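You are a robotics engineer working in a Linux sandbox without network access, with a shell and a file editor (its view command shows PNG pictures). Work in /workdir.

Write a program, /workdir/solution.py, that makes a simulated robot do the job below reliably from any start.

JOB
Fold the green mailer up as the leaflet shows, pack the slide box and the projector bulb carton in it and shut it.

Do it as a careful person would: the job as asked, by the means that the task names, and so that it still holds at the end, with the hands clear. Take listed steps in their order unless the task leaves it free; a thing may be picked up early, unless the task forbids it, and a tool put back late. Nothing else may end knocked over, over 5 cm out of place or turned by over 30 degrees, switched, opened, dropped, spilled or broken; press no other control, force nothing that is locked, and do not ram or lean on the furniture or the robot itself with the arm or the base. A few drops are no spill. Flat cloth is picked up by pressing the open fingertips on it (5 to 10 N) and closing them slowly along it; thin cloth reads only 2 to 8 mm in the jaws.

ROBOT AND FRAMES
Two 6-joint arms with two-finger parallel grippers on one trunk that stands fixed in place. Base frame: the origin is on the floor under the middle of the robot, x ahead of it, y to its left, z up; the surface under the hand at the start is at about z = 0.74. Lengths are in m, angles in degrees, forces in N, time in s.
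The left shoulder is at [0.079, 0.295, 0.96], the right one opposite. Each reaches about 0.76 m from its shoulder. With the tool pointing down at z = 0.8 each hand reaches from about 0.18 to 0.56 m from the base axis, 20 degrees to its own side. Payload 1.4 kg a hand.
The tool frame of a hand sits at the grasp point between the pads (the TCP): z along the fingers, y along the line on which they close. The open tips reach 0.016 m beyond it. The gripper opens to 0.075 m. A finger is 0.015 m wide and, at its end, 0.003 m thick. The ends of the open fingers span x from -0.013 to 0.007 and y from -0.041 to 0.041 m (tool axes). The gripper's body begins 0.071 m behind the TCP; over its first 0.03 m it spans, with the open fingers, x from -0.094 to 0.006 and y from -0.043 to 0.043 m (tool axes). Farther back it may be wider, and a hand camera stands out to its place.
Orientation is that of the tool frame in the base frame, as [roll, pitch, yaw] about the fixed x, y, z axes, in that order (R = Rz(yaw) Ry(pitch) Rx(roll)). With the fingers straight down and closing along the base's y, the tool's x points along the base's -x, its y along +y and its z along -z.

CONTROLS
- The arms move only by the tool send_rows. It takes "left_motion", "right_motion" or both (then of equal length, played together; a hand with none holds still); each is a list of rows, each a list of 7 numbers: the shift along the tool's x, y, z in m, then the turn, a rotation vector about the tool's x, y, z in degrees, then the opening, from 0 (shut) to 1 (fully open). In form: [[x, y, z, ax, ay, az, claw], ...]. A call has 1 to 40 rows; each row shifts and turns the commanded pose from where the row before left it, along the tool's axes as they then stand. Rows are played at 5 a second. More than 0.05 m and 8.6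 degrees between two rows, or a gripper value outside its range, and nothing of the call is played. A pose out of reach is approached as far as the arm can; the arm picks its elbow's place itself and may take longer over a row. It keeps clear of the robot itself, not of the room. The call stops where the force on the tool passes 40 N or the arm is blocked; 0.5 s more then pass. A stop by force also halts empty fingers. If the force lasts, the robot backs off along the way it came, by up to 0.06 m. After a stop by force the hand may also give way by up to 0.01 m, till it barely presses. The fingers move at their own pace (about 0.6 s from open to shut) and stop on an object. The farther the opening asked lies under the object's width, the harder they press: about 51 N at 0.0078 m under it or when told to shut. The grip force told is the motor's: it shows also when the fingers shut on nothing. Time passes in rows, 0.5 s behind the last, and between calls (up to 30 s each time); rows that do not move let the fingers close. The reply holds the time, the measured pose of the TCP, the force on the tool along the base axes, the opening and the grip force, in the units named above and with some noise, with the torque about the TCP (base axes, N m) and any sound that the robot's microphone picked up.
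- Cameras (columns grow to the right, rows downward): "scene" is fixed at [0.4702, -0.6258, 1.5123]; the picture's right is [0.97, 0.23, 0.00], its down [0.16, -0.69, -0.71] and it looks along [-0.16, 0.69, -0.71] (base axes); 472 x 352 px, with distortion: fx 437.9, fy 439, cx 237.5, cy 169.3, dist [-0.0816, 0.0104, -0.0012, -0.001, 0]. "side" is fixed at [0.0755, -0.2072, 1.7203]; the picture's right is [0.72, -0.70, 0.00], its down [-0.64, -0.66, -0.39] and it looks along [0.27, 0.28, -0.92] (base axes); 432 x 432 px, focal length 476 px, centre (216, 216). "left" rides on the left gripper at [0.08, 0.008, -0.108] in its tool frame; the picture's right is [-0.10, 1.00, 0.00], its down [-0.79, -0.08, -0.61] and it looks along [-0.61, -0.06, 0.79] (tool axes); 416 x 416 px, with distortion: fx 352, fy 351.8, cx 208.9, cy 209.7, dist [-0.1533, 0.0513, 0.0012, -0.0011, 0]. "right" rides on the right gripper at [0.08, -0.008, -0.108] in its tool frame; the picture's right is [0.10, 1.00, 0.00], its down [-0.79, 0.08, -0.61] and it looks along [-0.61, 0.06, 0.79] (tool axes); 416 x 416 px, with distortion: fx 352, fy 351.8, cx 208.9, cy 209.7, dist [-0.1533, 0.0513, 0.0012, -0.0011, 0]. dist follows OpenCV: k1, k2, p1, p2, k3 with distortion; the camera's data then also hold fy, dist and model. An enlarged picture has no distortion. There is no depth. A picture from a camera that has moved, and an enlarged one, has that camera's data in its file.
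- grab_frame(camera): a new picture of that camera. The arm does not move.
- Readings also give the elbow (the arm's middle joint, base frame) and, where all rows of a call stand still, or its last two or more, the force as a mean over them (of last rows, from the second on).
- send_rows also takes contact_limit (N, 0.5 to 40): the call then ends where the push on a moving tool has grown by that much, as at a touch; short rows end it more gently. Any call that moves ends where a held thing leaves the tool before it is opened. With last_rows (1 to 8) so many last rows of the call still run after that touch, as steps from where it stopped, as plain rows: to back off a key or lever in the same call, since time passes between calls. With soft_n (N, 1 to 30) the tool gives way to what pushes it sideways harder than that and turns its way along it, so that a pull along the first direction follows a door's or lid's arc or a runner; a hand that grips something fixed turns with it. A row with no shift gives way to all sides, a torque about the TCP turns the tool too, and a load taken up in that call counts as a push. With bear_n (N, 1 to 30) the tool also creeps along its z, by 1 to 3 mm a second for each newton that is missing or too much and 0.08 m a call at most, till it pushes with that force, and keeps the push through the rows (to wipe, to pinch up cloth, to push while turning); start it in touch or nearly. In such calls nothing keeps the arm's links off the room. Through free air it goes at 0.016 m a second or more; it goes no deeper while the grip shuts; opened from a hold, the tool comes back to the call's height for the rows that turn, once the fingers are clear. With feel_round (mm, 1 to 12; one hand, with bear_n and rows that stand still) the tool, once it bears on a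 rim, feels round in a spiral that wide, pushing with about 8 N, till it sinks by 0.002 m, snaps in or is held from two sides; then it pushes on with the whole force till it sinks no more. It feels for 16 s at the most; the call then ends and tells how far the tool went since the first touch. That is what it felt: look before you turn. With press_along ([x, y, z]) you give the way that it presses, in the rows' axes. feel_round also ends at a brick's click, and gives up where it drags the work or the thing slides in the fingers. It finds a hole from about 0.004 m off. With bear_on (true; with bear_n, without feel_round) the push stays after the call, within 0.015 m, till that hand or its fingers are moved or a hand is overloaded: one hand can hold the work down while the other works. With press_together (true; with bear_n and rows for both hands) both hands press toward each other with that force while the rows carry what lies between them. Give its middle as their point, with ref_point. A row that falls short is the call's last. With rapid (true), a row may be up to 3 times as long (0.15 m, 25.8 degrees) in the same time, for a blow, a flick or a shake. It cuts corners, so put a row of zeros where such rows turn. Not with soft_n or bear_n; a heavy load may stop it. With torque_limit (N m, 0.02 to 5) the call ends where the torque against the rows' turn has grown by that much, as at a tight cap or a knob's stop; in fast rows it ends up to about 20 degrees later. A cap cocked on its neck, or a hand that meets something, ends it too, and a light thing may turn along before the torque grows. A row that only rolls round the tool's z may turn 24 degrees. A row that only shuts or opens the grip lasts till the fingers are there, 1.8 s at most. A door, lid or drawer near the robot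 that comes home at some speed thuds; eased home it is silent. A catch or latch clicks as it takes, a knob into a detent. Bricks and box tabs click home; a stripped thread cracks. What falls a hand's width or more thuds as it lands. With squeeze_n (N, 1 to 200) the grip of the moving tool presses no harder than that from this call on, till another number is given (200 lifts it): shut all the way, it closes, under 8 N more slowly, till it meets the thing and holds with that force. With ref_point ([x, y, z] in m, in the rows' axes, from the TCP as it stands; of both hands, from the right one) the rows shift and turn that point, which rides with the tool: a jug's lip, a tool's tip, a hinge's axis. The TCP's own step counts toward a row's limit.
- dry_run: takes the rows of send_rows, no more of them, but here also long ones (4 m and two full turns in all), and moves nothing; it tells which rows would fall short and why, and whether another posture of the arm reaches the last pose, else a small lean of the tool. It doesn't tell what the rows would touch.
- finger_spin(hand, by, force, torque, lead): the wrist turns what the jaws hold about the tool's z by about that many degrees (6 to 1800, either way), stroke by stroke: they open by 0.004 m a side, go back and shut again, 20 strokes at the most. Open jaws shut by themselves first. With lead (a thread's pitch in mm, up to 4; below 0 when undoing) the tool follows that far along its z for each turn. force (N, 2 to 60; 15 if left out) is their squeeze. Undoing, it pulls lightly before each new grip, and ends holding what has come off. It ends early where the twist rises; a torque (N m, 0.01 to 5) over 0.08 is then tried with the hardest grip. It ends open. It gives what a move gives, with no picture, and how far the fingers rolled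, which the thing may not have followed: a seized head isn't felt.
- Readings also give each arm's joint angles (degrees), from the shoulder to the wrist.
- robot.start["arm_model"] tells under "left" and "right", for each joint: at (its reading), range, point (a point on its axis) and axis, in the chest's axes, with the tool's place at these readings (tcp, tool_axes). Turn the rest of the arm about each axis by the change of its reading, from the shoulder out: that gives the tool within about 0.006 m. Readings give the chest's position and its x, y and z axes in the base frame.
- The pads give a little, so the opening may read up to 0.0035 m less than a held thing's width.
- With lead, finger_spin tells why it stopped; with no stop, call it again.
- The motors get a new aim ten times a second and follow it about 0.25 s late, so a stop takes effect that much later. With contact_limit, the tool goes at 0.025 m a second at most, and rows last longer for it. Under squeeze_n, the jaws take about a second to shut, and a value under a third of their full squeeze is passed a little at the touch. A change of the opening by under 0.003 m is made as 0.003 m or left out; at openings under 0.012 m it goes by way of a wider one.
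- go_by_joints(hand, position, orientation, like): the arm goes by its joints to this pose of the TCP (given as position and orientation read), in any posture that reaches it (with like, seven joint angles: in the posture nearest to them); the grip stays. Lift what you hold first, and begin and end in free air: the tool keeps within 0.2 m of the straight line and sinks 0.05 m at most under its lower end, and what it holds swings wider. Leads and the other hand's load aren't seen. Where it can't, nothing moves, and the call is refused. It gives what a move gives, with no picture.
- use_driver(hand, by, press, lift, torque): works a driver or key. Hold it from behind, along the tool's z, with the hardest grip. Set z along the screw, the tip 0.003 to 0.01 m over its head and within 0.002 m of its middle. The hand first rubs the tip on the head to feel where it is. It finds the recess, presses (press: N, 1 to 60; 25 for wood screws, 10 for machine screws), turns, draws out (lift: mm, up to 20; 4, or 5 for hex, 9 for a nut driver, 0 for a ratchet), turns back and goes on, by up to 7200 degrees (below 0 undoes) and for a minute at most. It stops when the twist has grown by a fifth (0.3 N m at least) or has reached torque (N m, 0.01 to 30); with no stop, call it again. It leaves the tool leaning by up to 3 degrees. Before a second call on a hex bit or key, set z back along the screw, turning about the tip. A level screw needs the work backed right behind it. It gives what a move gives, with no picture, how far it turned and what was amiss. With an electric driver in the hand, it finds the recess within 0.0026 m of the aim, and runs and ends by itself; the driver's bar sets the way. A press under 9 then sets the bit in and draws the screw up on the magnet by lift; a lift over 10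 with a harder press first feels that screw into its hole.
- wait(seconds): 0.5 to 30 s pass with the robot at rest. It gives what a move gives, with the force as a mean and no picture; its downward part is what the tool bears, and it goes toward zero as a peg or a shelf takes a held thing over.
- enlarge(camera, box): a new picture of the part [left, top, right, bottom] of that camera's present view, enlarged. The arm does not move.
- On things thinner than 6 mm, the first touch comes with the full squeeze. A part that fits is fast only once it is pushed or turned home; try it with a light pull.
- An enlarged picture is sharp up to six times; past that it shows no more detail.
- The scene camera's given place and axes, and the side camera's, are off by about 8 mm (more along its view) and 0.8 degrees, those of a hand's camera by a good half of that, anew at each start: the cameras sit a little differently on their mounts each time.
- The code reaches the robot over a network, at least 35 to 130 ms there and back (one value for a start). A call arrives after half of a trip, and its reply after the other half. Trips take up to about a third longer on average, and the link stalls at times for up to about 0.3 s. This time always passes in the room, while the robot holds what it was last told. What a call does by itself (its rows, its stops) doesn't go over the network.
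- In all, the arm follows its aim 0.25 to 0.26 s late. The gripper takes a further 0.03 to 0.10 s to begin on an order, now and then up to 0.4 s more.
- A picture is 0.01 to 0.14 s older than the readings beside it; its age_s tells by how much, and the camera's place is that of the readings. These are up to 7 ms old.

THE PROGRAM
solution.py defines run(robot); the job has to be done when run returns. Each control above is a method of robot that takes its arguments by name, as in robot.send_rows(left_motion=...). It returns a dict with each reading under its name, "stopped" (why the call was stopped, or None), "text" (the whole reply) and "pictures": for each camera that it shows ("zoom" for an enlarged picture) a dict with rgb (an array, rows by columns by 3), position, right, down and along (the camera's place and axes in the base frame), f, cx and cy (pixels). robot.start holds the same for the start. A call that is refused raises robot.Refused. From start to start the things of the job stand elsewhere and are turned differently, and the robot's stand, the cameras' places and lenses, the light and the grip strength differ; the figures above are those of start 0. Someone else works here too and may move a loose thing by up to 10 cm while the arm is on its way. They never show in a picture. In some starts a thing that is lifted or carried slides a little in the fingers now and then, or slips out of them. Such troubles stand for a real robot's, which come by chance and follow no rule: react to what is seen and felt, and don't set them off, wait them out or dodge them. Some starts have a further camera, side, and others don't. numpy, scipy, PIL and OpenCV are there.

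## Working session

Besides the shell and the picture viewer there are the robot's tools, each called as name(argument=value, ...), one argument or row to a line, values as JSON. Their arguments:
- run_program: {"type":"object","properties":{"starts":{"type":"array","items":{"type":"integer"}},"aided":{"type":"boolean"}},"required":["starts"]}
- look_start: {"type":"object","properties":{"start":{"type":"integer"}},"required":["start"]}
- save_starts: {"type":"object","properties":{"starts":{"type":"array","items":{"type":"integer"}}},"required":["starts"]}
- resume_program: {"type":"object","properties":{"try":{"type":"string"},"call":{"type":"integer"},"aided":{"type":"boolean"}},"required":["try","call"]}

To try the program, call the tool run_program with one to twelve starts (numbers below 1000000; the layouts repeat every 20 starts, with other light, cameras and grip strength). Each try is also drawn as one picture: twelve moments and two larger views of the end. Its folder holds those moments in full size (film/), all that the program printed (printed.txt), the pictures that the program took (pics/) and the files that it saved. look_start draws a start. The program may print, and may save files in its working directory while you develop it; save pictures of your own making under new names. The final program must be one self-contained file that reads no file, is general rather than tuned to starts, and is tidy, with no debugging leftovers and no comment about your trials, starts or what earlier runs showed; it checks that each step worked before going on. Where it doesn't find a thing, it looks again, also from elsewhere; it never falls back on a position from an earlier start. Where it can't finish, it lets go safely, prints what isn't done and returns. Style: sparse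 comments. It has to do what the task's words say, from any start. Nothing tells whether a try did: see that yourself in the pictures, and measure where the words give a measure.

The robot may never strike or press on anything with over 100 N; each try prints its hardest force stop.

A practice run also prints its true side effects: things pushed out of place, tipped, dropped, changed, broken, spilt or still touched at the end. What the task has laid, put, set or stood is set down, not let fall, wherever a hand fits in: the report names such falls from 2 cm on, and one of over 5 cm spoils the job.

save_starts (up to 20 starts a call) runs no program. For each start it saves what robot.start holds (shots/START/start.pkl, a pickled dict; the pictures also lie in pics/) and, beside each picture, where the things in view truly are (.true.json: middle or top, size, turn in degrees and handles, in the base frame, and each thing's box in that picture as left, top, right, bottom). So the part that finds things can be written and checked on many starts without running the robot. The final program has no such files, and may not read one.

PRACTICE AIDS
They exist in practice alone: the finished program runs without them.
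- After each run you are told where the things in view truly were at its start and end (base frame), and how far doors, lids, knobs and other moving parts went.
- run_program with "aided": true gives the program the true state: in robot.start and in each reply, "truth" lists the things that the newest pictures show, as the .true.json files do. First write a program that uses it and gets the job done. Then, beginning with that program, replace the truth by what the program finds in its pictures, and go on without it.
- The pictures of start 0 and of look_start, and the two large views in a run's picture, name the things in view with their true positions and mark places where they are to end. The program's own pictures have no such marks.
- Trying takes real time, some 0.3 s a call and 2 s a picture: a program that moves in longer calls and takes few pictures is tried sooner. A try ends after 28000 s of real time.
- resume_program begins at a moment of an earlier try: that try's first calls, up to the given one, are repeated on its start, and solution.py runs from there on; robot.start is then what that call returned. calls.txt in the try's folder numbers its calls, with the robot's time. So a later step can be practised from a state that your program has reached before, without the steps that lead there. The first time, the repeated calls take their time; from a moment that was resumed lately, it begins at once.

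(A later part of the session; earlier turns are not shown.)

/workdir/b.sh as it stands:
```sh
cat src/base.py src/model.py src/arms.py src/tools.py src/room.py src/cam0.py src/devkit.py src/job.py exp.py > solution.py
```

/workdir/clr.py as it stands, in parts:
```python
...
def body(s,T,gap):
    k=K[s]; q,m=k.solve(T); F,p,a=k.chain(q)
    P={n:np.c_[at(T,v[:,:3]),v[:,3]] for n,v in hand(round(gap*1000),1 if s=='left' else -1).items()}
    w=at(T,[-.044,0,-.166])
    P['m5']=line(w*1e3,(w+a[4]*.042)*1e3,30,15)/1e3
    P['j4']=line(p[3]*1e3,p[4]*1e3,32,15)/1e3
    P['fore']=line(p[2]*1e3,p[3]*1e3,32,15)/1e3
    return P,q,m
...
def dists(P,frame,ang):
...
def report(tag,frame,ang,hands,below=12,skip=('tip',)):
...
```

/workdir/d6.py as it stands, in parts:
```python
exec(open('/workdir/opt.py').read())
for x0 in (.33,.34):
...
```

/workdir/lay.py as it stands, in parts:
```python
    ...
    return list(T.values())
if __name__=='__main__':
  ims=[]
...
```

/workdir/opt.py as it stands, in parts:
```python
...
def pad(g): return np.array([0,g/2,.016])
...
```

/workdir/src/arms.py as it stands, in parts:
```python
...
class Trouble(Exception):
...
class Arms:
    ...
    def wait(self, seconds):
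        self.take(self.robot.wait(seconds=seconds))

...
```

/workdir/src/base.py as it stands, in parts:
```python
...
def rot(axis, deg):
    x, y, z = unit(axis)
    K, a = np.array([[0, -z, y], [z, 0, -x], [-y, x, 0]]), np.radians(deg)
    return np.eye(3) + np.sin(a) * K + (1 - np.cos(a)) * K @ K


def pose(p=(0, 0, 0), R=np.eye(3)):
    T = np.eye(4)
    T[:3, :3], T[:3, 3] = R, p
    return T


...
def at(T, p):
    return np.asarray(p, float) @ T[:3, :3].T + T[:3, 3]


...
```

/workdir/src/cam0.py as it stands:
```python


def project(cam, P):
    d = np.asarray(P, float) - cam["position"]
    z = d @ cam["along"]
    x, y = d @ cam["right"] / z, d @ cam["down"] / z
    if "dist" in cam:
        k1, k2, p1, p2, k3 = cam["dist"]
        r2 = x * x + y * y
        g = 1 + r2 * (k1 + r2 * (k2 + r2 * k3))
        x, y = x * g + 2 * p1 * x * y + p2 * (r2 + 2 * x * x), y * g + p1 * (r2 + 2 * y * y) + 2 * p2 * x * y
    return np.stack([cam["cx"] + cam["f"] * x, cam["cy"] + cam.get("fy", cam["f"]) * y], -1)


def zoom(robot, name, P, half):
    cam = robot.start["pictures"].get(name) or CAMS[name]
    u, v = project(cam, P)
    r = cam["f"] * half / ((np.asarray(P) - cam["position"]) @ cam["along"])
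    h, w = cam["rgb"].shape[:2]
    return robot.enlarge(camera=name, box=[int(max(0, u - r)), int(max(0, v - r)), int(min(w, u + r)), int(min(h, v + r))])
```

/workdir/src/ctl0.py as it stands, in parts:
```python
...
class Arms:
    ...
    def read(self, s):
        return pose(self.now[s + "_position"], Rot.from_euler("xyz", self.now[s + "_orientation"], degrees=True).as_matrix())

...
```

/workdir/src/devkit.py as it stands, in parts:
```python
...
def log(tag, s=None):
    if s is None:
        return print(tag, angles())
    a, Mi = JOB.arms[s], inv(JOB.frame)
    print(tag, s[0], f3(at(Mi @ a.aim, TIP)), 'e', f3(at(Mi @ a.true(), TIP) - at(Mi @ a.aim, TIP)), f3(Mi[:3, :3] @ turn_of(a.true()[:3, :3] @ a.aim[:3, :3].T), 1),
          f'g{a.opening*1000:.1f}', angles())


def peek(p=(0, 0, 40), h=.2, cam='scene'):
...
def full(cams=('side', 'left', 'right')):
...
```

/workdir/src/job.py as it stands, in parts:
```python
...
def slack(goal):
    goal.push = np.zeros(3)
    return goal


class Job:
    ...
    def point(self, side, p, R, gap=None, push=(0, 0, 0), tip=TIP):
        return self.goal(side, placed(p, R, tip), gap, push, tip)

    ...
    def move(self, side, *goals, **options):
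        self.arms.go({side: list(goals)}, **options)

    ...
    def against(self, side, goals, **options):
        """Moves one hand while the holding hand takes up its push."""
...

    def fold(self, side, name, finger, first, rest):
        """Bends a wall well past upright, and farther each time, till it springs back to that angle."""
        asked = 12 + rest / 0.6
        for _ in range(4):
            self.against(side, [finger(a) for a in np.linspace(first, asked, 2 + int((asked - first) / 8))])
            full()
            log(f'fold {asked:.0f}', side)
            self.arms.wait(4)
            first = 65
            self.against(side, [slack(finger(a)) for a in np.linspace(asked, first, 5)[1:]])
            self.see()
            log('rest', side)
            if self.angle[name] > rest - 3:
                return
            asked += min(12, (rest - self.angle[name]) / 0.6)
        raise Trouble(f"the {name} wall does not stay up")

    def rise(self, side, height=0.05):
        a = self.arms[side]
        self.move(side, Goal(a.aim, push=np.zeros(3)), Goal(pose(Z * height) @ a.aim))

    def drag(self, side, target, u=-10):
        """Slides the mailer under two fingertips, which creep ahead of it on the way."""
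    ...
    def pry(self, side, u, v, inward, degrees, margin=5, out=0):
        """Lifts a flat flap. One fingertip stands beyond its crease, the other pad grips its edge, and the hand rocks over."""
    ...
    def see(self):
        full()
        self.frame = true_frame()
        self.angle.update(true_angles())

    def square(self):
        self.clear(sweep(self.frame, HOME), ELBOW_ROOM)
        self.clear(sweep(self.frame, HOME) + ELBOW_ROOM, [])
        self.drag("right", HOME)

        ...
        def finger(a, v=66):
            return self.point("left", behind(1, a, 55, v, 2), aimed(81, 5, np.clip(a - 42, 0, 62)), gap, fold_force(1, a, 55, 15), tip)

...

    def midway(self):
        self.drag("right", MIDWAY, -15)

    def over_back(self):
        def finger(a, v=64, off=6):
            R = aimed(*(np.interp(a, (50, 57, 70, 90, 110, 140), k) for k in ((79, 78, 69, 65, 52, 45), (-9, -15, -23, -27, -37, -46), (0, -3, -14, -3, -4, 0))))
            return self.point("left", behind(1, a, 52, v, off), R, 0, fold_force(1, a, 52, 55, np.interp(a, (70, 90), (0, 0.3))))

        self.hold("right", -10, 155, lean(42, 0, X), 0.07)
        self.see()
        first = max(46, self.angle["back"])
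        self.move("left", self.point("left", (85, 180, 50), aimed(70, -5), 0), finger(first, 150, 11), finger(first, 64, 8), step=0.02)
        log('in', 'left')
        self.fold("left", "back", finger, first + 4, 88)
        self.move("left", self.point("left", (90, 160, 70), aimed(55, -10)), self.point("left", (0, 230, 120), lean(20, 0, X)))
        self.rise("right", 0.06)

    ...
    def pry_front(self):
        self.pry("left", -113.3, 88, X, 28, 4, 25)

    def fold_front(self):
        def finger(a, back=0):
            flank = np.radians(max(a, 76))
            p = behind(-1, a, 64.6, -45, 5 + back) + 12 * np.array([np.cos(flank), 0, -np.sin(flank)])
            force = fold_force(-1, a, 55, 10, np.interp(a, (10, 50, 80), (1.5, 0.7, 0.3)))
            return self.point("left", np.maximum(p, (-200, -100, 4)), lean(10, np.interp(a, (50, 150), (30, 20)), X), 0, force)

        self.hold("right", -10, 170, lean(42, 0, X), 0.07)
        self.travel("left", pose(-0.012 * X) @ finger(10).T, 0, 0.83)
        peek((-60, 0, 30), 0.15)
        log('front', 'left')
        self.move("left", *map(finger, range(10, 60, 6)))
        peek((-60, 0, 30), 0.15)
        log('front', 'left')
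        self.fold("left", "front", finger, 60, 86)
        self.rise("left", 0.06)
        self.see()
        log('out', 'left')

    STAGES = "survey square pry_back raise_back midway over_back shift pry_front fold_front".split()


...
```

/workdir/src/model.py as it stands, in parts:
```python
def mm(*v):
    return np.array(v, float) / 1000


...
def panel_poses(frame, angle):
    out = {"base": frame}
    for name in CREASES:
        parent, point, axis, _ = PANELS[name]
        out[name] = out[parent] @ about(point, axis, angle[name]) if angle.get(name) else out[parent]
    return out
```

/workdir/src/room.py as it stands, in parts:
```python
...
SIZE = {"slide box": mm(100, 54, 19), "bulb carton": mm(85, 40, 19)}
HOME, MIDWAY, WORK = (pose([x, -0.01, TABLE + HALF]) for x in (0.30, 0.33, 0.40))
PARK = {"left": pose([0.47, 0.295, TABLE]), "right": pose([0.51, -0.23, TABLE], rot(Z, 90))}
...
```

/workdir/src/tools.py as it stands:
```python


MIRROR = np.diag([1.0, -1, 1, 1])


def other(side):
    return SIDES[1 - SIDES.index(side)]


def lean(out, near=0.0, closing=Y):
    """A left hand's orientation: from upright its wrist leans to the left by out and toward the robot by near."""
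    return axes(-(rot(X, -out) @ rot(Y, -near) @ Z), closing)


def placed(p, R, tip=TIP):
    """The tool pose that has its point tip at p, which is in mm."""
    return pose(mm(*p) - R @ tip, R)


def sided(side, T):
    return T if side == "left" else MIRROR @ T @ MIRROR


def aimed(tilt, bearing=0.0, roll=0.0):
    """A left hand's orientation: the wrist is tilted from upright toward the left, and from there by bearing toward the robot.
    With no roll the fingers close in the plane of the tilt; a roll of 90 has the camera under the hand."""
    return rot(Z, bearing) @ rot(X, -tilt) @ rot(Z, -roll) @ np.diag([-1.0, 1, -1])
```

```bash
cd /workdir
python3 - <<'E'
s=open('src/job.py').read()
a=s.index('    def fold(self'); b=s.index('    def rise(self')
s=s[:a]+'''    def fold(self, side, name, finger, first):
        """Bends a wall as far over as it goes, so that it springs back to about upright."""
        for asked in (156, 166, 172):
            self.against(side, [finger(a) for a in np.linspace(first, asked, 2 + int((asked - first) / 8))])
            full()
            log(f'fold {asked:.0f}', side)
            self.arms.wait(15)
            first = 65
            self.against(side, [slack(finger(a)) for a in np.linspace(asked, first, 5)[1:]])
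            self.see()
            log('rest', side)
            if self.angle[name] > 77:
                return
        raise Trouble(f"the {name} wall does not stay up")

'''+s[b:]
s=s.replace('''    def midway(self):
        self.drag("right", MIDWAY, -15)

''','').replace("raise_back midway over_back","raise_back over_back").replace("first + 4, 88)","first + 4)").replace("finger, 60, 86)","finger, 60)")
open('src/job.py','w').write(s)
s=open('src/room.py').read()
s=s.replace("HOME, MIDWAY, WORK","HOME, WORK").replace("0.30, 0.33, 0.40","0.30, 0.40")
open('src/room.py','w').write(s)
E
sh b.sh; python3 -c "import solution"
```

```text
(no output)
```

resume_program(
  try="051_start18",
  call=45,
  aided=true,
)

```text
start 18: the program ran to its end; ended at 239 s after 85 calls; force stops 0; side effects: ml box right inner is still touched; picture: runs/053_start18/film.png
truly, at the start (base frame, m): green mailer middle [0.336, -0.103, 0.741], turned -91.0 degrees; slide box middle [0.49, 0.253, 0.749], turned -8.0 degrees; green mailer inside top [0.34, -0.103, 0.743], turned -91.0 degrees; projector bulb carton middle [0.543, -0.367, 0.749], turned -74.0 degrees; pump strainer middle [0.375, 0.65, 0.904], turned -90.0 degrees; pump housing middle [0.384, 0.642, 0.869], turned -90.0 degrees; pump gasket middle [0.375, 0.65, 0.841], turned -90.0 degrees; scrap tray middle [0.45, 0.415, 0.754], turned -90.0 degrees; worn impeller middle [0.27, 0.46, 0.753], turned -90.0 degrees; pump motor middle [0.375, 0.65, 0.828], turned -90.0 degrees; knurled panel nut middle [0.26, -0.551, 0.755], turned -90.0 degrees; knurled panel nut middle [0.26, -0.609, 0.755], turned -90.0 degrees; cartridge fuse middle [0.321, -0.58, 0.761], turned -90.0 degrees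; cartridge fuse middle [0.369, -0.58, 0.761], turned -90.0 degrees; fuse parts board middle [0.35, -0.58, 0.752], turned -90.0 degrees; main plug middle [0.44, -0.58, 0.772], turned -90.0 degrees
truly, at the end (base frame, m): green mailer middle [0.476, -0.032, 0.742], turned -116.0 degrees; slide box middle [0.461, 0.286, 0.749], turned -1.0 degrees; green mailer inside top [0.48, -0.034, 0.743], turned -116.0 degrees; projector bulb carton middle [0.543, -0.367, 0.749], turned -74.0 degrees; green mailer right inner wall middle [0.395, -0.2, 0.741], turned to 0.7 degrees (shut 90.0, open 0.0); green mailer right wall top middle [0.41, -0.169, 0.741], turned to -0.6 degrees (shut 90.0, open 0.0); green mailer front wall middle [0.401, 0.004, 0.745], turned to 5.4 degrees (shut 90.0, open 0.0); green mailer right outer wall middle [0.426, -0.137, 0.742], turned to -0.0 degrees (shut 90.0, open 0.0); green mailer right front ear middle [0.357, -0.089, 0.745], turned to 1.1 degrees (shut 90.0, open 0.0); green mailer right back ear middle [0.487, -0.152, 0.771], turned to -0.7 degrees (shut 90.0, open 0.0); green mailer left front ear middle [0.447, 0.096, 0.745], turned to 0.2 degrees (shut 90.0, open 0.0); green mailer back wall middle [0.532, -0.06, 0.772], turned to 70.6 degrees (shut 90.0, open 0.0); green mailer right lid wing middle [0.515, -0.158, 0.85], turned to 0.1 degrees (shut 90.0, open 0.0); green mailer lid middle [0.557, -0.072, 0.85], turned to 0.0 degrees (shut 90.0, open 0.0); green mailer left outer wall middle [0.527, 0.072, 0.742], turned to 0.5 degrees (shut 90.0, open 0.0); green mailer left back ear middle [0.577, 0.033, 0.771], turned to -0.7 degrees (shut 90.0, open 0.0)
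truly, parts that move: green mailer left back ear turns from 90 (shut) to 0 (open) degrees: -0.2 at the start, -8.3 to 8.1 on the way, -0.7 at the end; green mailer left outer wall turns from 90 (shut) to 0 (open) degrees: 0 at the start, -1 to 0.5 on the way, 0.5 at the end; green mailer left wall top turns from 90 (shut) to 0 (open) degrees: 0.6 at the start, -0.1 to 0.6 on the way, 0.1 at the end; green mailer left lid wing turns from 90 (shut) to 0 (open) degrees: 0 at the start, -1.3 to 0.4 on the way, -1.3 at the end; green mailer right inner wall turns from 90 (shut) to 0 (open) degrees: 0.1 at the start, 0.1 to 4.9 on the way, 0.7 at the end; green mailer left inner wall turns from 90 (shut) to 0 (open) degrees: 0.1 at the start, 0 to 0.1 on the way, 0.1 at the end; green mailer back wall turns from 90 (shut) to 0 (open) degrees: 15.8 at the start, 15.8 to 140.3 on the way, 70.6 at the end; green mailer right wall top turns from 90 (shut) to 0 (open) degrees: -0 at the start, -0.9 to 3.9 on the way, -0.6 at the end
in l [89 64 37] e [1 0 2] [-0 0 0] g0.0 ba=53 Lbaea=1 Rbaea=-1 Rfrea=1 Rin=1 Rto=-1 | [0.303, -0.015, 0.742] y-1 t0
fold 156 l [7 64 27] e [10 2 4] [-0 -2 -0] g0.0 ba=139 Lbaea=-5 Lliwi=-1 li=-1 Rbaea=-5 Rfrea=1 Rin=1 Rto=-1 | [0.303, -0.015, 0.741] y-2 t0
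rest l [80 63 45] e [-1 1 1] [-0 -0 -0] g0.0 ba=82 Lbaea=-1 Lliwi=-1 Rbaea=-1 Rfrea=1 Rin=1 Rto=-1 | [0.302, -0.014, 0.742] y-1 t0
== over_back done at call 67, t=131
drag [98 4 -0] 1.0 ba=82 Lbaea=-1 Lliwi=-1 Rbaea=-1 Rfrea=1 Rto=-1 | [0.302, -0.014, 0.742] y-1 t0
drag [1 -3 -0] 1.0 ba=70 Lbaea=-1 Lfrea=1 Lliwi=-1 Rbaea=-1 Rfrea=1 | [0.399, -0.007, 0.741] y-1 t0
== shift done at call 78, t=144
pry0 l [-80 88 3] e [0 1 0] [0 1 1] g74.2 Lbaea=-1 Lfrea=1 Rbaea=-1 Rfrea=1 | [0.399, -0.007, 0.741] y-1 t0
pry1 l [-78 88 5] e [-2 2 0] [0 0 0] g67.5 fr=4 Lbaea=-1 Lfrea=1 Rbaea=-1 Rfrea=1 | [0.398, -0.007, 0.742] y-2 t0
pry2 l [-74 88 21] e [3 5 -7] [1 -1 -1] g46.4 fr=4 Lbaea=-1 Rbaea=-1 Rfrea=1 | [0.396, -0.007, 0.742] y-1 t0
pry3 l [-71 88 51] e [1 0 2] [-0 -0 -0] g51.0 fr=4 Lbaea=-1 Rbaea=-1 Rfrea=1 | [0.396, -0.007, 0.741] y-1 t0
== pry_front done at call 89, t=162
front l [-125 -45 4] e [-1 0 2] [-0 -0 -0] g0.0 ba=69 fr=4 Rbaea=-1 Rfrea=1 | [0.396, -0.007, 0.742] y-1 t0
front l [-87 -45 40] e [-10 10 -9] [2 3 -0] g0.0 ba=70 fr=16 Rbaea=-1 Rfrea=1 Rin=5 Rou=-3 Rto=4 | [0.422, -0.014, 0.76] y-9 t6
fold 156 l [-6 -45 26] e [-44 32 -24] [6 9 -0] g0.0 ba=71 fr=3 Rbaea=-1 Rfrea=1 Rin=1 | [0.476, -0.033, 0.742] y-26 t0
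rest l [-137 -87 45] e [-1 1 2] [0 0 -0] g0.0 ba=71 fr=5 Rbaea=-1 Rfrea=1 Rin=1 Rto=-1 | [0.476, -0.032, 0.742] y-26 t0
fold 166 l [-2 -45 18] e [-24 5 -13] [1 5 -0] g0.0 ba=71 fr=5 Lbaea=-1 Rbaea=-1 Rfrea=1 Rin=1 Rto=-1 | [0.476, -0.032, 0.741] y-26 t0
rest l [-81 -45 45] e [-1 1 1] [-0 0 0] g0.0 ba=71 fr=5 Lbaea=-1 Rbaea=-1 Rfrea=1 Rin=1 | [0.476, -0.032, 0.742] y-26 t0
fold 172 l [-0 -45 12] e [-25 5 -8] [1 5 0] g0.0 ba=71 fr=5 Lbaea=-1 Rbaea=-1 Rfrea=1 Rin=1 | [0.476, -0.032, 0.741] y-26 t0
rest l [-81 -45 45] e [-1 1 1] [-0 0 0] g0.0 ba=71 fr=5 Lbaea=-1 Rbaea=-1 Rfrea=1 Rin=1 | [0.476, -0.032, 0.742] y-26 t0
TROUBLE the front wall does not stay up
end ba=71 fr=5 Lbaea=-1 Rbaea=-1 Rfrea=1 Rin=1 | [0.476, -0.032, 0.742] y-26 t0
```

```bash
cd /workdir; cat > d5.py <<'E'
exec(open('/workdir/opt.py').read())
M=pose([.40,-.01,.7415])
for back in (70,82):
  for v,lam in ((45,0),(68,0),(68,10),(95,0),(95,10)):
    for ph in (-25,25,32,40):
      R=rot(Y,ph)@lean(lam,0,X)
      T=M@placed((-42,v,2),R,pad(.068))
      report(f'{back} v{v} l{lam} {ph}',M,{'back':back,'front':max(ph,0)},{'left':(T,.068)},8,('tip','finger'))
E
OMP_NUM_THREADS=1 python3 d5.py | cut -c1-150
```

```text
70 v45 l0 -25 | l q[58, 40, 116, 11, 111, -34] sp59 
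70 v45 l0 25 | l q[42, 62, 64, 74, 74, -51] sp14 
70 v45 l0 32 | l q[40, 70, 50, 86, 70, -54] sp2 
70 v45 l0 40 | l q[38, 89, 14, 110, 66, -59] sp-22 m5/lid:-7 j4/lid:-6 j4/tuck:-0 m5/tuck:3
70 v68 l0 -25 | l q[56, 37, 121, 7, 111, -36] sp54 
70 v68 l0 25 | l q[40, 58, 71, 71, 74, -53] sp17 
70 v68 l0 32 | l q[38, 65, 58, 82, 71, -56] sp6 
70 v68 l0 40 | l q[36, 77, 38, 98, 68, -61] sp-10 j4/lid:-8 m5/lid:-7 j4/tuck:-2 m5/tuck:3
70 v68 l10 -25 | l q[53, 32, 132, -7, 103, -42] sp43 
70 v68 l10 25 | l q[36, 52, 81, 62, 67, -55] sp26 
70 v68 l10 32 | l q[35, 59, 70, 73, 64, -58] sp15 
70 v68 l10 40 | l q[33, 69, 54, 87, 61, -62] sp1 j4/lid:-11 m5/lid:-11 j4/tuck:-5 m5/tuck:-5 j4/Lwing:8
70 v95 l0 -25 | l q[54, 34, 128, 3, 110, -39] sp47 
70 v95 l0 25 | l q[37, 55, 78, 68, 75, -56] sp20 
70 v95 l0 32 | l q[35, 61, 67, 79, 72, -59] sp9 
70 v95 l0 40 | l q[34, 71, 51, 93, 69, -63] sp-5 j4/lid:-8 m5/lid:-8 j4/tuck:-3 m5/tuck:3
70 v95 l10 -25 | l q[50, 29, 137, -11, 102, -44] sp38 
70 v95 l10 25 | l q[33, 49, 86, 60, 68, -58] sp28 
70 v95 l10 32 | l q[32, 56, 76, 71, 65, -61] sp17 
70 v95 l10 40 | l q[30, 65, 62, 85, 62, -64] sp3 m5/lid:-11 j4/lid:-11 j4/Lwing:-11 m5/Lwing:-10 j4/tuck:-6 m5/tuck:-5
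82 v45 l0 -25 | l q[58, 40, 116, 11, 111, -34] sp59 
82 v45 l0 25 | l q[42, 62, 64, 74, 74, -51] sp14 
82 v45 l0 32 | l q[40, 70, 50, 86, 70, -54] sp2 j4/lid:-13 m5/lid:-13 j4/tuck:-11 m5/tuck:-10 fore/tuck:5
82 v45 l0 40 | l q[38, 89, 14, 110, 66, -59] sp-22 j4/tuck:-33 j4/lid:-32 fore/tuck:-28 m5/lid:-27 m5/tuck:-15 cyl/lid:-7 cyl/tuck:-7
82 v68 l0 -25 | l q[56, 37, 121, 7, 111, -36] sp54 
82 v68 l0 25 | l q[40, 58, 71, 71, 74, -53] sp17 
82 v68 l0 32 | l q[38, 65, 58, 82, 71, -56] sp6 j4/lid:-14 m5/lid:-13 j4/tuck:-12 m5/tuck:-11 fore/tuck:4
82 v68 l0 40 | l q[36, 77, 38, 98, 68, -61] sp-10 j4/tuck:-33 j4/lid:-30 fore/tuck:-29 m5/lid:-26 m5/tuck:-15 cyl/lid:-7 cyl/tuck:-7
82 v68 l10 -25 | l q[53, 32, 132, -7, 103, -42] sp43 
82 v68 l10 25 | l q[36, 52, 81, 62, 67, -55] sp26 j4/tuck:5 m5/tuck:6 j4/lid:6 m5/lid:6
82 v68 l10 32 | l q[35, 59, 70, 73, 64, -58] sp15 j4/lid:-18 j4/tuck:-17 m5/lid:-17 m5/tuck:-17 j4/Lwing:7
82 v68 l10 40 | l q[33, 69, 54, 87, 61, -62] sp1 j4/tuck:-32 j4/lid:-27 m5/lid:-25 fore/tuck:-23 m5/tuck:-22 cyl/tuck:-10 cyl/lid:-9 m5/Lwing:-5 cyl/L
82 v95 l0 -25 | l q[54, 34, 128, 3, 110, -39] sp47 
82 v95 l0 25 | l q[37, 55, 78, 68, 75, -56] sp20 j4/lid:8 j4/tuck:8 m5/lid:8 m5/tuck:8
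82 v95 l0 32 | l q[35, 61, 67, 79, 72, -59] sp9 j4/lid:-15 m5/lid:-14 j4/tuck:-12 m5/tuck:-11 fore/tuck:2
82 v95 l0 40 | l q[34, 71, 51, 93, 69, -63] sp-5 j4/tuck:-32 fore/tuck:-30 j4/lid:-30 m5/lid:-25 m5/tuck:-15 cyl/lid:-7 cyl/tuck:-7 m5/Lwing:1 cyl/Lwi
82 v95 l10 -25 | l q[50, 29, 137, -11, 102, -44] sp38 
82 v95 l10 25 | l q[33, 49, 86, 60, 68, -58] sp28 j4/tuck:4 m5/tuck:4 m5/lid:5 j4/lid:5
82 v95 l10 32 | l q[32, 56, 76, 71, 65, -61] sp17 j4/lid:-18 m5/lid:-18 j4/tuck:-18 m5/tuck:-18 j4/Lwing:-15 m5/Lwing:-15
82 v95 l10 40 | l q[30, 65, 62, 85, 62, -64] sp3 j4/tuck:-30 j4/lid:-26 m5/Lwing:-25 m5/lid:-25 j4/Lwing:-23 m5/tuck:-19 fore/tuck:-19 cyl/lid:-6 cyl/
```

```bash
cd /workdir; cat > d5.py <<'E'
exec(open('/workdir/opt.py').read())
M=pose([.40,-.01,.7415])
def beh(end, degrees, r, v, off):
    c, s = np.cos(np.radians(degrees)), np.sin(np.radians(degrees))
    return np.array([end * (51.7 + r * c + off * s), v, r * s - off * c])
for u,v,ln,g in ((18,62,42,.03),(20,45,35,.03),(22,40,25,.03)):
  H=M@sided('right',placed((u,v,2),lean(ln,0,X)))
  for a in (12,50,90,142):
    flank = np.radians(max(a, 76))
    p = beh(-1, a, 64.6, 25, 5) + 12 * np.array([np.cos(flank), 0, -np.sin(flank)])
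    T=M@placed(np.maximum(p,(-200,-100,4)),lean(15, np.interp(a, (50, 150), (30, 20)), X))
    report(f'{u} {v} {ln} a{a}',M,{'back':78,'front':a},{'left':(T,0),'right':(H,g)},12,('tip',))
E
OMP_NUM_THREADS=1 python3 d5.py | cut -c1-250
```

```text
18 62 42 a12 | l q[65, 30, 132, -8, 111, -26] sp43 finger/front:-2 finger/table:7 m5/plate:11 cyl/plate:12 | r q[21, 40, 111, 11, 51, -62] sp49 rail/Rwing:4 finger/table:4 rail/Rback ear:5 finger/Rback ear:7 rail/lid:10 finger/Rwing:11 finger/back:11
18 62 42 a50 | l q[62, 25, 129, -2, 109, -29] sp46 finger/front:-0 | r q[21, 40, 111, 11, 51, -62] sp49 rail/Rwing:4 finger/table:4 rail/Rback ear:5 finger/Rback ear:7 rail/lid:10 finger/Rwing:11 finger/back:11 | LR rail/rail:73
18 62 42 a90 | l q[55, 25, 122, 7, 103, -35] sp53 finger/front:3 | r q[21, 40, 111, 11, 51, -62] sp49 rail/Rwing:4 finger/table:4 rail/Rback ear:5 finger/Rback ear:7 rail/lid:10 finger/Rwing:11 finger/back:11 | LR rail/rail:39
18 62 42 a142 | l q[47, 32, 111, 11, 96, -41] sp64 finger/front:10 | r q[21, 40, 111, 11, 51, -62] sp49 finger/Rfront ear:-9 finger/front:-6 rail/Rwing:4 finger/table:4 rail/Rback ear:5 finger/Rback ear:7 rail/lid:10 finger/Rwing:11 finger/back:11 | 
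20 45 35 a12 | l q[65, 30, 132, -8, 111, -26] sp43 finger/front:-2 finger/table:7 m5/plate:11 cyl/plate:12 | r q[26, 41, 105, 17, 59, -59] sp57 rail/Rwing:1 rail/lid:3 rail/Rback ear:4 finger/table:6 finger/Rback ear:6 finger/back:6 rail/back:6 finge
20 45 35 a50 | l q[62, 25, 129, -2, 109, -29] sp46 finger/front:-0 | r q[26, 41, 105, 17, 59, -59] sp57 rail/Rwing:1 rail/lid:3 rail/Rback ear:4 finger/table:6 finger/Rback ear:6 finger/back:6 rail/back:6 finger/lid:7 finger/Rwing:8 | LR rail/rail:72
20 45 35 a90 | l q[55, 25, 122, 7, 103, -35] sp53 finger/front:3 | r q[26, 41, 105, 17, 59, -59] sp57 rail/Rwing:1 rail/lid:3 rail/Rback ear:4 finger/table:6 finger/Rback ear:6 finger/back:6 rail/back:6 finger/lid:7 finger/Rwing:8 | LR rail/rail:35
20 45 35 a142 | l q[47, 32, 111, 11, 96, -41] sp64 finger/front:10 | r q[26, 41, 105, 17, 59, -59] sp57 finger/front:-7 finger/Rfront ear:1 rail/Rwing:1 rail/lid:3 rail/Rback ear:4 finger/table:6 finger/Rback ear:6 finger/back:6 rail/back:6 finger/li
22 40 25 a12 | l q[65, 30, 132, -8, 111, -26] sp43 finger/front:-2 finger/table:7 m5/plate:11 cyl/plate:12 | r q[30, 43, 97, 26, 69, -57] sp61 rail/Rwing:0 rail/lid:0 j4/tuck:4 finger/back:5 finger/lid:5 rail/back:6 finger/table:7 finger/Rwing:7 rail
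22 40 25 a50 | l q[62, 25, 129, -2, 109, -29] sp46 finger/front:-0 | r q[30, 43, 97, 26, 69, -57] sp61 rail/Rwing:0 rail/lid:0 j4/tuck:4 finger/back:5 finger/lid:5 rail/back:6 finger/table:7 finger/Rwing:7 rail/Rback ear:10 finger/Rback ear:11 | LR r
22 40 25 a90 | l q[55, 25, 122, 7, 103, -35] sp53 finger/front:3 | r q[30, 43, 97, 26, 69, -57] sp61 rail/Rwing:0 rail/lid:0 j4/tuck:4 finger/back:5 finger/lid:5 rail/back:6 finger/table:7 finger/Rwing:7 rail/Rback ear:10 finger/Rback ear:11 | LR rai
22 40 25 a142 | l q[47, 32, 111, 11, 96, -41] sp64 finger/front:10 | r q[30, 43, 97, 26, 69, -57] sp61 finger/front:-6 rail/Rwing:0 rail/lid:0 j4/tuck:4 finger/back:5 finger/lid:5 rail/back:6 finger/table:7 finger/Rwing:7 rail/Rback ear:10 finger/Rba
```

```bash
cd /workdir; python3 - <<'E'
s=open('src/job.py').read()
s=s.replace('''        self.pry("left", -113.3, 88, X, 28, 4, 25)
''','''        self.pry("left", -116.3, 66, X, 33, 4)
        self.pry("left", -115, 66, X, 33, 4)
''')
s=s.replace('''        self.move("left", *map(finger, range(10, 60, 6)))
        peek((-60, 0, 30), 0.15)
        log('front', 'left')
''','''        self.against("left", [finger(a) for a in range(int(self.angle["front"]), 60, 6)])
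        peek((-60, 0, 30), 0.15)
        log('front', 'left')
''').replace('finger(10).T','finger(self.angle["front"]).T')
s=s.replace("over_back shift pry_front fold_front","over_back shift pry_front")
open('src/job.py','w').write(s)
E
sh b.sh; python3 -c "import solution"
```

```text
(no output)
```

resume_program(
  try="053_start18",
  call=78,
  aided=true,
)

```text
start 18: the program ran to its end; ended at 181 s after 21 calls; force stops 0; side effects: none; picture: runs/054_start18/film.png
truly, at the start (base frame, m): green mailer middle [0.336, -0.103, 0.741], turned -91.0 degrees; slide box middle [0.49, 0.253, 0.749], turned -8.0 degrees; green mailer inside top [0.34, -0.103, 0.743], turned -91.0 degrees; projector bulb carton middle [0.543, -0.367, 0.749], turned -74.0 degrees; pump strainer middle [0.375, 0.65, 0.904], turned -90.0 degrees; pump housing middle [0.384, 0.642, 0.869], turned -90.0 degrees; pump gasket middle [0.375, 0.65, 0.841], turned -90.0 degrees; scrap tray middle [0.45, 0.415, 0.754], turned -90.0 degrees; worn impeller middle [0.27, 0.46, 0.753], turned -90.0 degrees; pump motor middle [0.375, 0.65, 0.828], turned -90.0 degrees; knurled panel nut middle [0.26, -0.551, 0.755], turned -90.0 degrees; knurled panel nut middle [0.26, -0.609, 0.755], turned -90.0 degrees; cartridge fuse middle [0.321, -0.58, 0.761], turned -90.0 degrees; cartridge fuse middle [0.369, -0.58, 0.761], turned -90.0 degrees; fuse parts board middle [0.35, -0.58, 0.752], turned -90.0 degrees; main plug middle [0.44, -0.58, 0.772], turned -90.0 degrees
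truly, at the end (base frame, m): green mailer middle [0.401, -0.009, 0.741], turned -91.0 degrees; slide box middle [0.461, 0.286, 0.749], turned -1.0 degrees; green mailer inside top [0.405, -0.009, 0.743], turned -91.0 degrees; projector bulb carton middle [0.543, -0.367, 0.749], turned -74.0 degrees; green mailer left front ear middle [0.323, 0.095, 0.755], turned to 1.0 degrees (shut 90.0, open 0.0); green mailer front wall middle [0.32, -0.007, 0.755], turned to 24.3 degrees (shut 90.0, open 0.0); green mailer right inner wall middle [0.397, -0.195, 0.742], turned to 0.6 degrees (shut 90.0, open 0.0); green mailer right wall top middle [0.398, -0.161, 0.742], turned to -0.5 degrees (shut 90.0, open 0.0); green mailer left outer wall middle [0.403, 0.107, 0.742], turned to 0.5 degrees (shut 90.0, open 0.0); green mailer right outer wall middle [0.398, -0.125, 0.742], turned to 0.1 degrees (shut 90.0, open 0.0); green mailer left wall top middle [0.404, 0.143, 0.742], turned to -0.1 degrees (shut 90.0, open 0.0); green mailer right back ear middle [0.464, -0.113, 0.769], turned to -0.7 degrees (shut 90.0, open 0.0); green mailer right front ear middle [0.319, -0.11, 0.755], turned to 1.1 degrees (shut 90.0, open 0.0); green mailer left back ear middle [0.468, 0.093, 0.769], turned to -0.7 degrees (shut 90.0, open 0.0); green mailer right lid wing middle [0.499, -0.106, 0.845], turned to 0.1 degrees (shut 90.0, open 0.0); green mailer back wall middle [0.466, -0.01, 0.771], turned to 64.8 degrees (shut 90.0, open 0.0)
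truly, parts that move: green mailer right outer wall turns from 90 (shut) to 0 (open) degrees: 0.8 at the start, -0.1 to 0.8 on the way, 0.1 at the end; green mailer right front ear turns from 90 (shut) to 0 (open) degrees: 1.4 at the start, 1.1 to 1.4 on the way, 1.1 at the end; green mailer right wall top turns from 90 (shut) to 0 (open) degrees: 0.2 at the start, -0.9 to 0.2 on the way, -0.5 at the end; green mailer right back ear turns from 90 (shut) to 0 (open) degrees: -1.4 at the start, -8.3 to -0.7 on the way, -0.7 at the end; green mailer front wall turns from 90 (shut) to 0 (open) degrees: 0.2 at the start, 0.1 to 51.3 on the way, 24.3 at the end; green mailer right inner wall turns from 90 (shut) to 0 (open) degrees: 0.1 at the start, 0.1 to 1 on the way, 0.6 at the end; green mailer back wall turns from 90 (shut) to 0 (open) degrees: 53.7 at the start, 53.4 to 140.3 on the way, 64.8 at the end; green mailer left inner wall turns from 90 (shut) to 0 (open) degrees: 0 at the start, 0 to 0.1 on the way, 0.1 at the end
pry0 l [-83 66 0] e [-2 -2 -1] [-1 1 -0] g74.4 ba=70 Lbaea=-1 Lfrea=1 Rbaea=-1 Rfrea=1 | [0.399, -0.007, 0.741] y-1 t0
pry1 l [-81 66 2] e [-2 -2 0] [-1 0 -0] g72.6 ba=70 fr=4 Lbaea=-1 Lfrea=1 Rbaea=-1 Rfrea=1 | [0.398, -0.007, 0.741] y-1 t0
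pry2 l [-75 66 21] e [4 1 -8] [-1 -1 -1] g43.5 ba=64 fr=14 Lbaea=-1 Lfrea=1 Rbaea=-1 Rfrea=1 | [0.4, -0.008, 0.742] y-1 t0
pry3 l [-76 67 51] e [0 1 1] [-0 0 0] g49.3 ba=64 fr=14 Lbaea=-1 Lfrea=1 Rbaea=-1 Rfrea=1 | [0.4, -0.008, 0.741] y-1 t0
pry0 l [-81 66 0] e [-2 -2 -1] [-1 1 -0] g74.7 fr=14 Lbaea=-1 Lfrea=1 Rbaea=-1 Rfrea=1 | [0.4, -0.008, 0.741] y-1 t0
pry1 l [-79 66 2] e [-2 -2 0] [-0 0 0] g70.4 fr=18 Lbaea=-1 Lfrea=1 Rbaea=-1 Rfrea=1 | [0.399, -0.008, 0.741] y-1 t0
pry2 l [-74 66 21] e [-6 3 -2] [0 1 -1] g59.3 fr=51 Lbaea=-1 Lfrea=1 Rbaea=-1 Rfrea=1 | [0.401, -0.009, 0.741] y-1 t0
~1 pry3 l [-75 67 51] e [-2 0 1] [-0 1 0] g64.1 ba=65 fr=24 Lbaea=-1 Lfrea=1 Rbaea=-1 Rfrea=1 | [0.401, -0.009, 0.741] y-1 t0
== pry_front done at call 99, t=181
```

```bash
cd /workdir; sed -i 's/over_back shift pry_front"/over_back shift pry_front fold_front"/' src/job.py; sh b.sh
```

```text
(no output)
```

resume_program(
  try="054_start18",
  call=99,
  aided=true,
)

```text
start 18: the program ran to its end; ended at 216 s after 24 calls; force stops 0; side effects: ml box right inner is still touched; picture: runs/055_start18/film.png
truly, at the start (base frame, m): green mailer middle [0.336, -0.103, 0.741], turned -91.0 degrees; slide box middle [0.49, 0.253, 0.749], turned -8.0 degrees; green mailer inside top [0.34, -0.103, 0.743], turned -91.0 degrees; projector bulb carton middle [0.543, -0.367, 0.749], turned -74.0 degrees; pump strainer middle [0.375, 0.65, 0.904], turned -90.0 degrees; pump housing middle [0.384, 0.642, 0.869], turned -90.0 degrees; pump gasket middle [0.375, 0.65, 0.841], turned -90.0 degrees; scrap tray middle [0.45, 0.415, 0.754], turned -90.0 degrees; worn impeller middle [0.27, 0.46, 0.753], turned -90.0 degrees; pump motor middle [0.375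, 0.65, 0.828], turned -90.0 degrees; knurled panel nut middle [0.26, -0.551, 0.755], turned -90.0 degrees; knurled panel nut middle [0.26, -0.609, 0.755], turned -90.0 degrees; cartridge fuse middle [0.321, -0.58, 0.761], turned -90.0 degrees; cartridge fuse middle [0.369, -0.58, 0.761], turned -90.0 degrees; fuse parts board middle [0.35, -0.58, 0.752], turned -90.0 degrees; main plug middle [0.44, -0.58, 0.772], turned -90.0 degrees
truly, at the end (base frame, m): green mailer middle [0.403, -0.009, 0.742], turned -92.0 degrees; slide box middle [0.461, 0.286, 0.749], turned -1.0 degrees; green mailer inside top [0.407, -0.009, 0.743], turned -92.0 degrees; projector bulb carton middle [0.543, -0.367, 0.749], turned -74.0 degrees; green mailer right inner wall middle [0.397, -0.196, 0.741], turned to 0.7 degrees (shut 90.0, open 0.0); green mailer right wall top middle [0.398, -0.161, 0.741], turned to -0.6 degrees (shut 90.0, open 0.0); green mailer right outer wall middle [0.399, -0.125, 0.742], turned to -0.0 degrees (shut 90.0, open 0.0); green mailer right front ear middle [0.345, -0.11, 0.772], turned to -0.8 degrees (shut 90.0, open 0.0); green mailer front wall middle [0.348, -0.007, 0.774], turned to 85.1 degrees (shut 90.0, open 0.0); green mailer right back ear middle [0.464, -0.113, 0.77], turned to -0.7 degrees (shut 90.0, open 0.0); green mailer right lid wing middle [0.5, -0.108, 0.845], turned to 0.1 degrees (shut 90.0, open 0.0); green mailer left front ear middle [0.351, 0.095, 0.772], turned to -0.8 degrees (shut 90.0, open 0.0); green mailer back wall middle [0.468, -0.011, 0.771], turned to 64.9 degrees (shut 90.0, open 0.0); green mailer lid middle [0.503, -0.012, 0.846], turned to -0.4 degrees (shut 90.0, open 0.0); green mailer left outer wall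 middle [0.406, 0.107, 0.742], turned to 0.0 degrees (shut 90.0, open 0.0); green mailer left back ear middle [0.471, 0.092, 0.77], turned to -0.7 degrees (shut 90.0, open 0.0)
truly, parts that move: green mailer right inner wall turns from 90 (shut) to 0 (open) degrees: 0.6 at the start, 0.5 to 0.7 on the way, 0.7 at the end; green mailer right wall top turns from 90 (shut) to 0 (open) degrees: -0.6 at the start, -0.6 to -0.5 on the way, -0.6 at the end; green mailer right outer wall turns from 90 (shut) to 0 (open) degrees: 0.1 at the start, 0 to 0.1 on the way, -0 at the end; green mailer right back ear turns from 90 (shut) to 0 (open) degrees: -0.7 at the start, -0.7 to -0.7 on the way, -0.7 at the end; green mailer right lid wing turns from 90 (shut) to 0 (open) degrees: 0.1 at the start, 0.1 to 0.1 on the way, 0.1 at the end; green mailer right front ear turns from 90 (shut) to 0 (open) degrees: 1.1 at the start, -13.3 to 1.1 on the way, -0.8 at the end; green mailer left inner wall turns from 90 (shut) to 0 (open) degrees: 0.1 at the start, 0.1 to 0.1 on the way, 0.1 at the end; green mailer left front ear turns from 90 (shut) to 0 (open) degrees: 1 at the start, -13.3 to 1 on the way, -0.8 at the end
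front l [-122 -45 10] e [0 0 2] [-0 -0 0] g0.0 ba=65 fr=24 Lfrea=1 Rbaea=-1 Rfrea=1 | [0.401, -0.009, 0.742] y-1 t0
front l [-91 -45 38] e [-3 3 -0] [1 0 -0] g0.0 ba=65 fr=50 Lbaea=-1 Lfrea=1 Rbaea=-1 Rfrea=1 | [0.402, -0.009, 0.742] y-2 t0
fold 156 l [-6 -45 26] e [-13 2 7] [1 2 -0] g0.0 ba=65 fr=140 Lbaea=-1 Lfrea=-7 Rbaea=-1 Rfrea=-7 Rin=1 | [0.402, -0.009, 0.742] y-2 t0
rest l [-82 -46 45] e [-1 1 1] [0 -0 0] g0.0 ba=65 fr=85 Lbaea=-1 Lfrea=-1 Rbaea=-1 Rfrea=-1 Rin=1 | [0.403, -0.009, 0.742] y-2 t0
out l [-82 -46 105] e [0 2 2] [-0 -0 0] g0.0 ba=65 fr=85 Lbaea=-1 Lfrea=-1 Rbaea=-1 Rfrea=-1 Rin=1 | [0.403, -0.009, 0.742] y-2 t0
== fold_front done at call 123, t=216
```

```bash
cd /workdir
cat > d7.py <<'E'
exec(open('/workdir/opt.py').read())
import sys
M=pose([.40,-.01,.7415])
def ear_point(wall,ang,phi,r=22,e=37,off=6):
    end=1 if wall=='back' else -1
    T=panel_poses(np.eye(4),{**ang,f'left {wall} ear':phi})[f'left {wall} ear']
    return 1000*at(T,mm(end*(51.7+r),80+e,-off))
def ev(R,wall,phi,side,states):
    worst=(1e9,)
    for ang in states:
        A={**ang,f'{side} {wall} ear':phi}
        p=ear_point(wall,ang,phi)
        T=M@sided(side,placed(p,R))
        P,q,m=body(side,T,0); d=dists(P,M,A)
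        for (a,b),v in d.items():
            if b==f'{side} {wall} ear' and a in('tip','finger'): continue
            if v<worst[0]: worst=(v,a,b)
        own=d['finger',f'{side} {wall} ear']
    return f"{phi}:{worst[0]:.0f} {worst[1]}/{worst[2].replace(side+' ','')} own{own:.0f} sp{m:.0f}"
if __name__=='__main__':
  for wall,first in (('back',{}),('front',{'left back ear':95})):
    end=1 if wall=='back' else -1
    S=[{'back':65,'front':72,**first},{'back':82,'front':85,**first}]
    for out,yaw in ((25,90),(30,90),(25,70),(35,60)):
        print(wall,out,yaw)
        for phi in (-8,30,60,90,120,150,172):
            near=end*np.interp(phi,(60,160),(0,20))
            R=rot(X,-out)@rot(Y,-near)@rot(Z,yaw)@lean(0)
            print('   ',ev(R,wall,phi,'left',S),end='')
        print()
E
OMP_NUM_THREADS=1 python3 d7.py
```

```text
back 25 90
    -8:12 tip/table own-4 sp16    30:17 rail/wing own-2 sp15    60:6 rail/wing own1 sp13    90:11 rail/wing own4 sp6    120:18 rail/wing own4 sp0    150:15 rail/wing own5 sp-4    172:5 rail/wing own5 sp-5
back 30 90
    -8:11 tip/table own-4 sp18    30:20 tip/table own-1 sp17    60:13 rail/wing own2 sp14    90:12 rail/wing own5 sp7    120:17 rail/wing own5 sp0    150:15 rail/wing own6 sp-5    172:5 rail/wing own5 sp-6
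back 25 70
    -8:7 rail/wing own-4 sp36    30:7 rail/wing own-2 sp35    60:-3 rail/wing own2 sp33    90:7 rail/wing own3 sp27    120:8 rail/wing own4 sp21    150:2 rail/wing own6 sp17    172:-8 rail/wing own2 sp16
back 35 60
    -8:11 tip/table own-4 sp49    30:14 rail/wing own-0 sp48    60:5 rail/wing own4 sp46    90:10 rail/wing own5 sp38    120:8 rail/wing own6 sp31    150:0 rail/wing own6 sp25    172:-8 rail/wing own-1 sp24
front 25 90
    -8:14 tip/table own-5 sp11    30:20 tip/table own-1 sp12    60:21 tip/table own2 sp11    90:21 finger/back ear own4 sp12    120:10 finger/back ear own4 sp12    150:-3 j4/wing own5 sp13    172:-8 m5/wing own4 sp12
front 30 90
    -8:14 tip/table own-5 sp13    30:19 tip/table own-0 sp14    60:21 tip/table own2 sp12    90:21 tip/back ear own5 sp13    120:11 finger/back ear own5 sp14    150:3 j4/wing own5 sp15    172:-3 m5/wing own4 sp15
front 25 70
    -8:14 tip/table own-5 sp31    30:19 tip/table own-2 sp32    60:21 tip/table own2 sp31    90:21 finger/back ear own3 sp32    120:10 rail/wing own5 sp32    150:-9 j4/wing own4 sp33    172:-19 j4/wing own4 sp32
front 35 60
    -8:13 tip/table own-4 sp45    30:19 tip/table own1 sp45    60:20 tip/table own4 sp44    90:20 finger/table own5 sp45    120:9 rail/wing own7 sp46    150:5 finger/back ear own5 sp45    172:-5 j4/wing own4 sp44
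```

```bash
cd /workdir; python3 - <<'E'
s=open('src/job.py').read()
a=s.index('    STAGES = ')
s=s[:a]+'''    def ear(self, side, wall):
        """Turns an ear in and presses it against its wall, so that it springs back to about square."""
        end, name = (1 if wall == "back" else -1), f"left {wall} ear"

        def finger(a, out=0.0):
            T = panel_poses(np.eye(4), {wall: self.angle[wall], name: a})[name]
            R = rot(X, -34) @ rot(Y, -np.interp(a, (60, 160), (0, 22 if end > 0 else -11))) @ rot(Z, 77) @ lean(0)
            return self.point(side, 1000 * at(T, mm(end * 74, 117, -6)) - out * R[:, 2], R, 0, T[:3, 2] * np.clip(a, 0, 180) / 70)

        self.move(side, finger(-18, 110), finger(-18, 40))
        self.move(side, finger(-18), step=0.012)
        for asked in (185,):
            self.against(side, [finger(a) for a in np.linspace(-10, asked, 16)])
            full()
            log(f'ear {asked}', side)
            self.arms.wait(3)
            self.against(side, [slack(finger(a)) for a in np.linspace(asked, 70, 8)[1:]] + [slack(finger(65, 110))])
            self.see()
            log('rest', side)

    def left_ears(self):
        self.move("left", self.point("left", (-40, 200, 120), lean(30, 0, -X + Y)))
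        self.ear("left", "back")
        self.ear("left", "front")

'''+s[a:]
s=s.replace('pry_front fold_front"','pry_front fold_front left_ears"')
s=s.replace('self.move("left", self.point("left", (-40, 200, 120), lean(30, 0, -X + Y)))','self.move("left", self.point("left", (-60, 200, 120), lean(30)))')
open('src/job.py','w').write(s)
E
sh b.sh; python3 -c "import solution"
```

```text
(no output)
```

resume_program(
  try="055_start18",
  call=123,
  aided=true,
)

```text
start 18: the program ran to its end; ended at 252 s after 28 calls; force stops 0; side effects: ml box right inner is still touched; picture: runs/056_start18/film.png
truly, at the start (base frame, m): green mailer middle [0.336, -0.103, 0.741], turned -91.0 degrees; slide box middle [0.49, 0.253, 0.749], turned -8.0 degrees; green mailer inside top [0.34, -0.103, 0.743], turned -91.0 degrees; projector bulb carton middle [0.543, -0.367, 0.749], turned -74.0 degrees; pump strainer middle [0.375, 0.65, 0.904], turned -90.0 degrees; pump housing middle [0.384, 0.642, 0.869], turned -90.0 degrees; pump gasket middle [0.375, 0.65, 0.841], turned -90.0 degrees; scrap tray middle [0.45, 0.415, 0.754], turned -90.0 degrees; worn impeller middle [0.27, 0.46, 0.753], turned -90.0 degrees; pump motor middle [0.375, 0.65, 0.828], turned -90.0 degrees; knurled panel nut middle [0.26, -0.551, 0.755], turned -90.0 degrees; knurled panel nut middle [0.26, -0.609, 0.755], turned -90.0 degrees; cartridge fuse middle [0.321, -0.58, 0.761], turned -90.0 degrees; cartridge fuse middle [0.369, -0.58, 0.761], turned -90.0 degrees; fuse parts board middle [0.35, -0.58, 0.752], turned -90.0 degrees; main plug middle [0.44, -0.58, 0.772], turned -90.0 degrees
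truly, at the end (base frame, m): green mailer middle [0.417, -0.01, 0.742], turned -96.0 degrees; slide box middle [0.461, 0.286, 0.749], turned -1.0 degrees; green mailer inside top [0.421, -0.011, 0.743], turned -96.0 degrees; projector bulb carton middle [0.543, -0.367, 0.749], turned -74.0 degrees; green mailer right inner wall middle [0.399, -0.196, 0.741], turned to 0.6 degrees (shut 90.0, open 0.0); green mailer right wall top middle [0.402, -0.162, 0.741], turned to -0.6 degrees (shut 90.0, open 0.0); green mailer right outer wall middle [0.405, -0.126, 0.742], turned to -0.0 degrees (shut 90.0, open 0.0); green mailer right front ear middle [0.352, -0.107, 0.772], turned to -0.9 degrees (shut 90.0, open 0.0); green mailer right back ear middle [0.464, -0.118, 0.772], turned to -1.4 degrees (shut 90.0, open 0.0); green mailer left front ear middle [0.376, 0.096, 0.773], turned to 7.8 degrees (shut 90.0, open 0.0); green mailer left wall top middle [0.431, 0.141, 0.742], turned to 1.2 degrees (shut 90.0, open 0.0); green mailer left inner wall middle [0.435, 0.175, 0.743], turned to 1.2 degrees (shut 90.0, open 0.0); green mailer left lid wing middle [0.498, 0.078, 0.854], turned to 1.3 degrees (shut 90.0, open 0.0); green mailer left outer wall middle [0.428, 0.105, 0.742], turned to -0.0 degrees (shut 90.0, open 0.0); green mailer right lid wing middle [0.48, -0.113, 0.854], turned to 0.1 degrees (shut 90.0, open 0.0); green mailer left back ear middle [0.483, 0.086, 0.772], turned to 1.3 degrees (shut 90.0, open 0.0)
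truly, parts that move: green mailer left front ear turns from 90 (shut) to 0 (open) degrees: 1 at the start, -13.3 to 12.6 on the way, 7.8 at the end; green mailer front wall turns from 90 (shut) to 0 (open) degrees: 24.3 at the start, 24.3 to 142.9 on the way, 100.7 at the end; green mailer right inner wall turns from 90 (shut) to 0 (open) degrees: 0.6 at the start, 0.5 to 1.4 on the way, 0.6 at the end; green mailer right wall top turns from 90 (shut) to 0 (open) degrees: -0.5 at the start, -0.7 to 1.7 on the way, -0.6 at the end; green mailer left outer wall turns from 90 (shut) to 0 (open) degrees: 0.5 at the start, -1.4 to 0.5 on the way, -0 at the end; green mailer right outer wall turns from 90 (shut) to 0 (open) degrees: 0.1 at the start, -0.5 to 2.4 on the way, -0 at the end; green mailer left wall top turns from 90 (shut) to 0 (open) degrees: -0.1 at the start, -0.2 to 1.3 on the way, 1.2 at the end; green mailer right back ear turns from 90 (shut) to 0 (open) degrees: -0.7 at the start, -1.8 to -0.7 on the way, -1.4 at the end
ear 185 l [59 43 21] e [18 13 4] [1 -2 3] g0.0 ba=115 Lbaea=3 Lliwi=1 Lou=-1 Rbaea=-2 Rfrea=-1 Rin=1 Rou=2 Rto=2 | [0.402, -0.009, 0.753] y-2 t5
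rest l [43 160 125] e [-1 1 1] [-0 0 0] g0.0 Lbaea=1 Lfrea=-1 Lliwi=1 Rbaea=-1 Rfrea=-1 Rin=1 | [0.397, -0.008, 0.742] y0 t0
ear 185 l [-51 43 22] e [-20 6 -2] [1 4 -1] g0.0 ba=80 fr=101 Lbaea=1 Lfrea=12 Lto=1 Rbaea=-1 Rfrea=-1 Rin=1 | [0.409, -0.01, 0.742] y-3 t0
rest l [-59 159 116] e [-0 1 2] [-0 0 -0] g0.0 Lbaea=1 Lfrea=8 Lin=1 Lliwi=1 Lto=1 Rbaea=-1 Rfrea=-1 | [0.417, -0.01, 0.742] y-6 t0
== left_ears done at call 151, t=252
```

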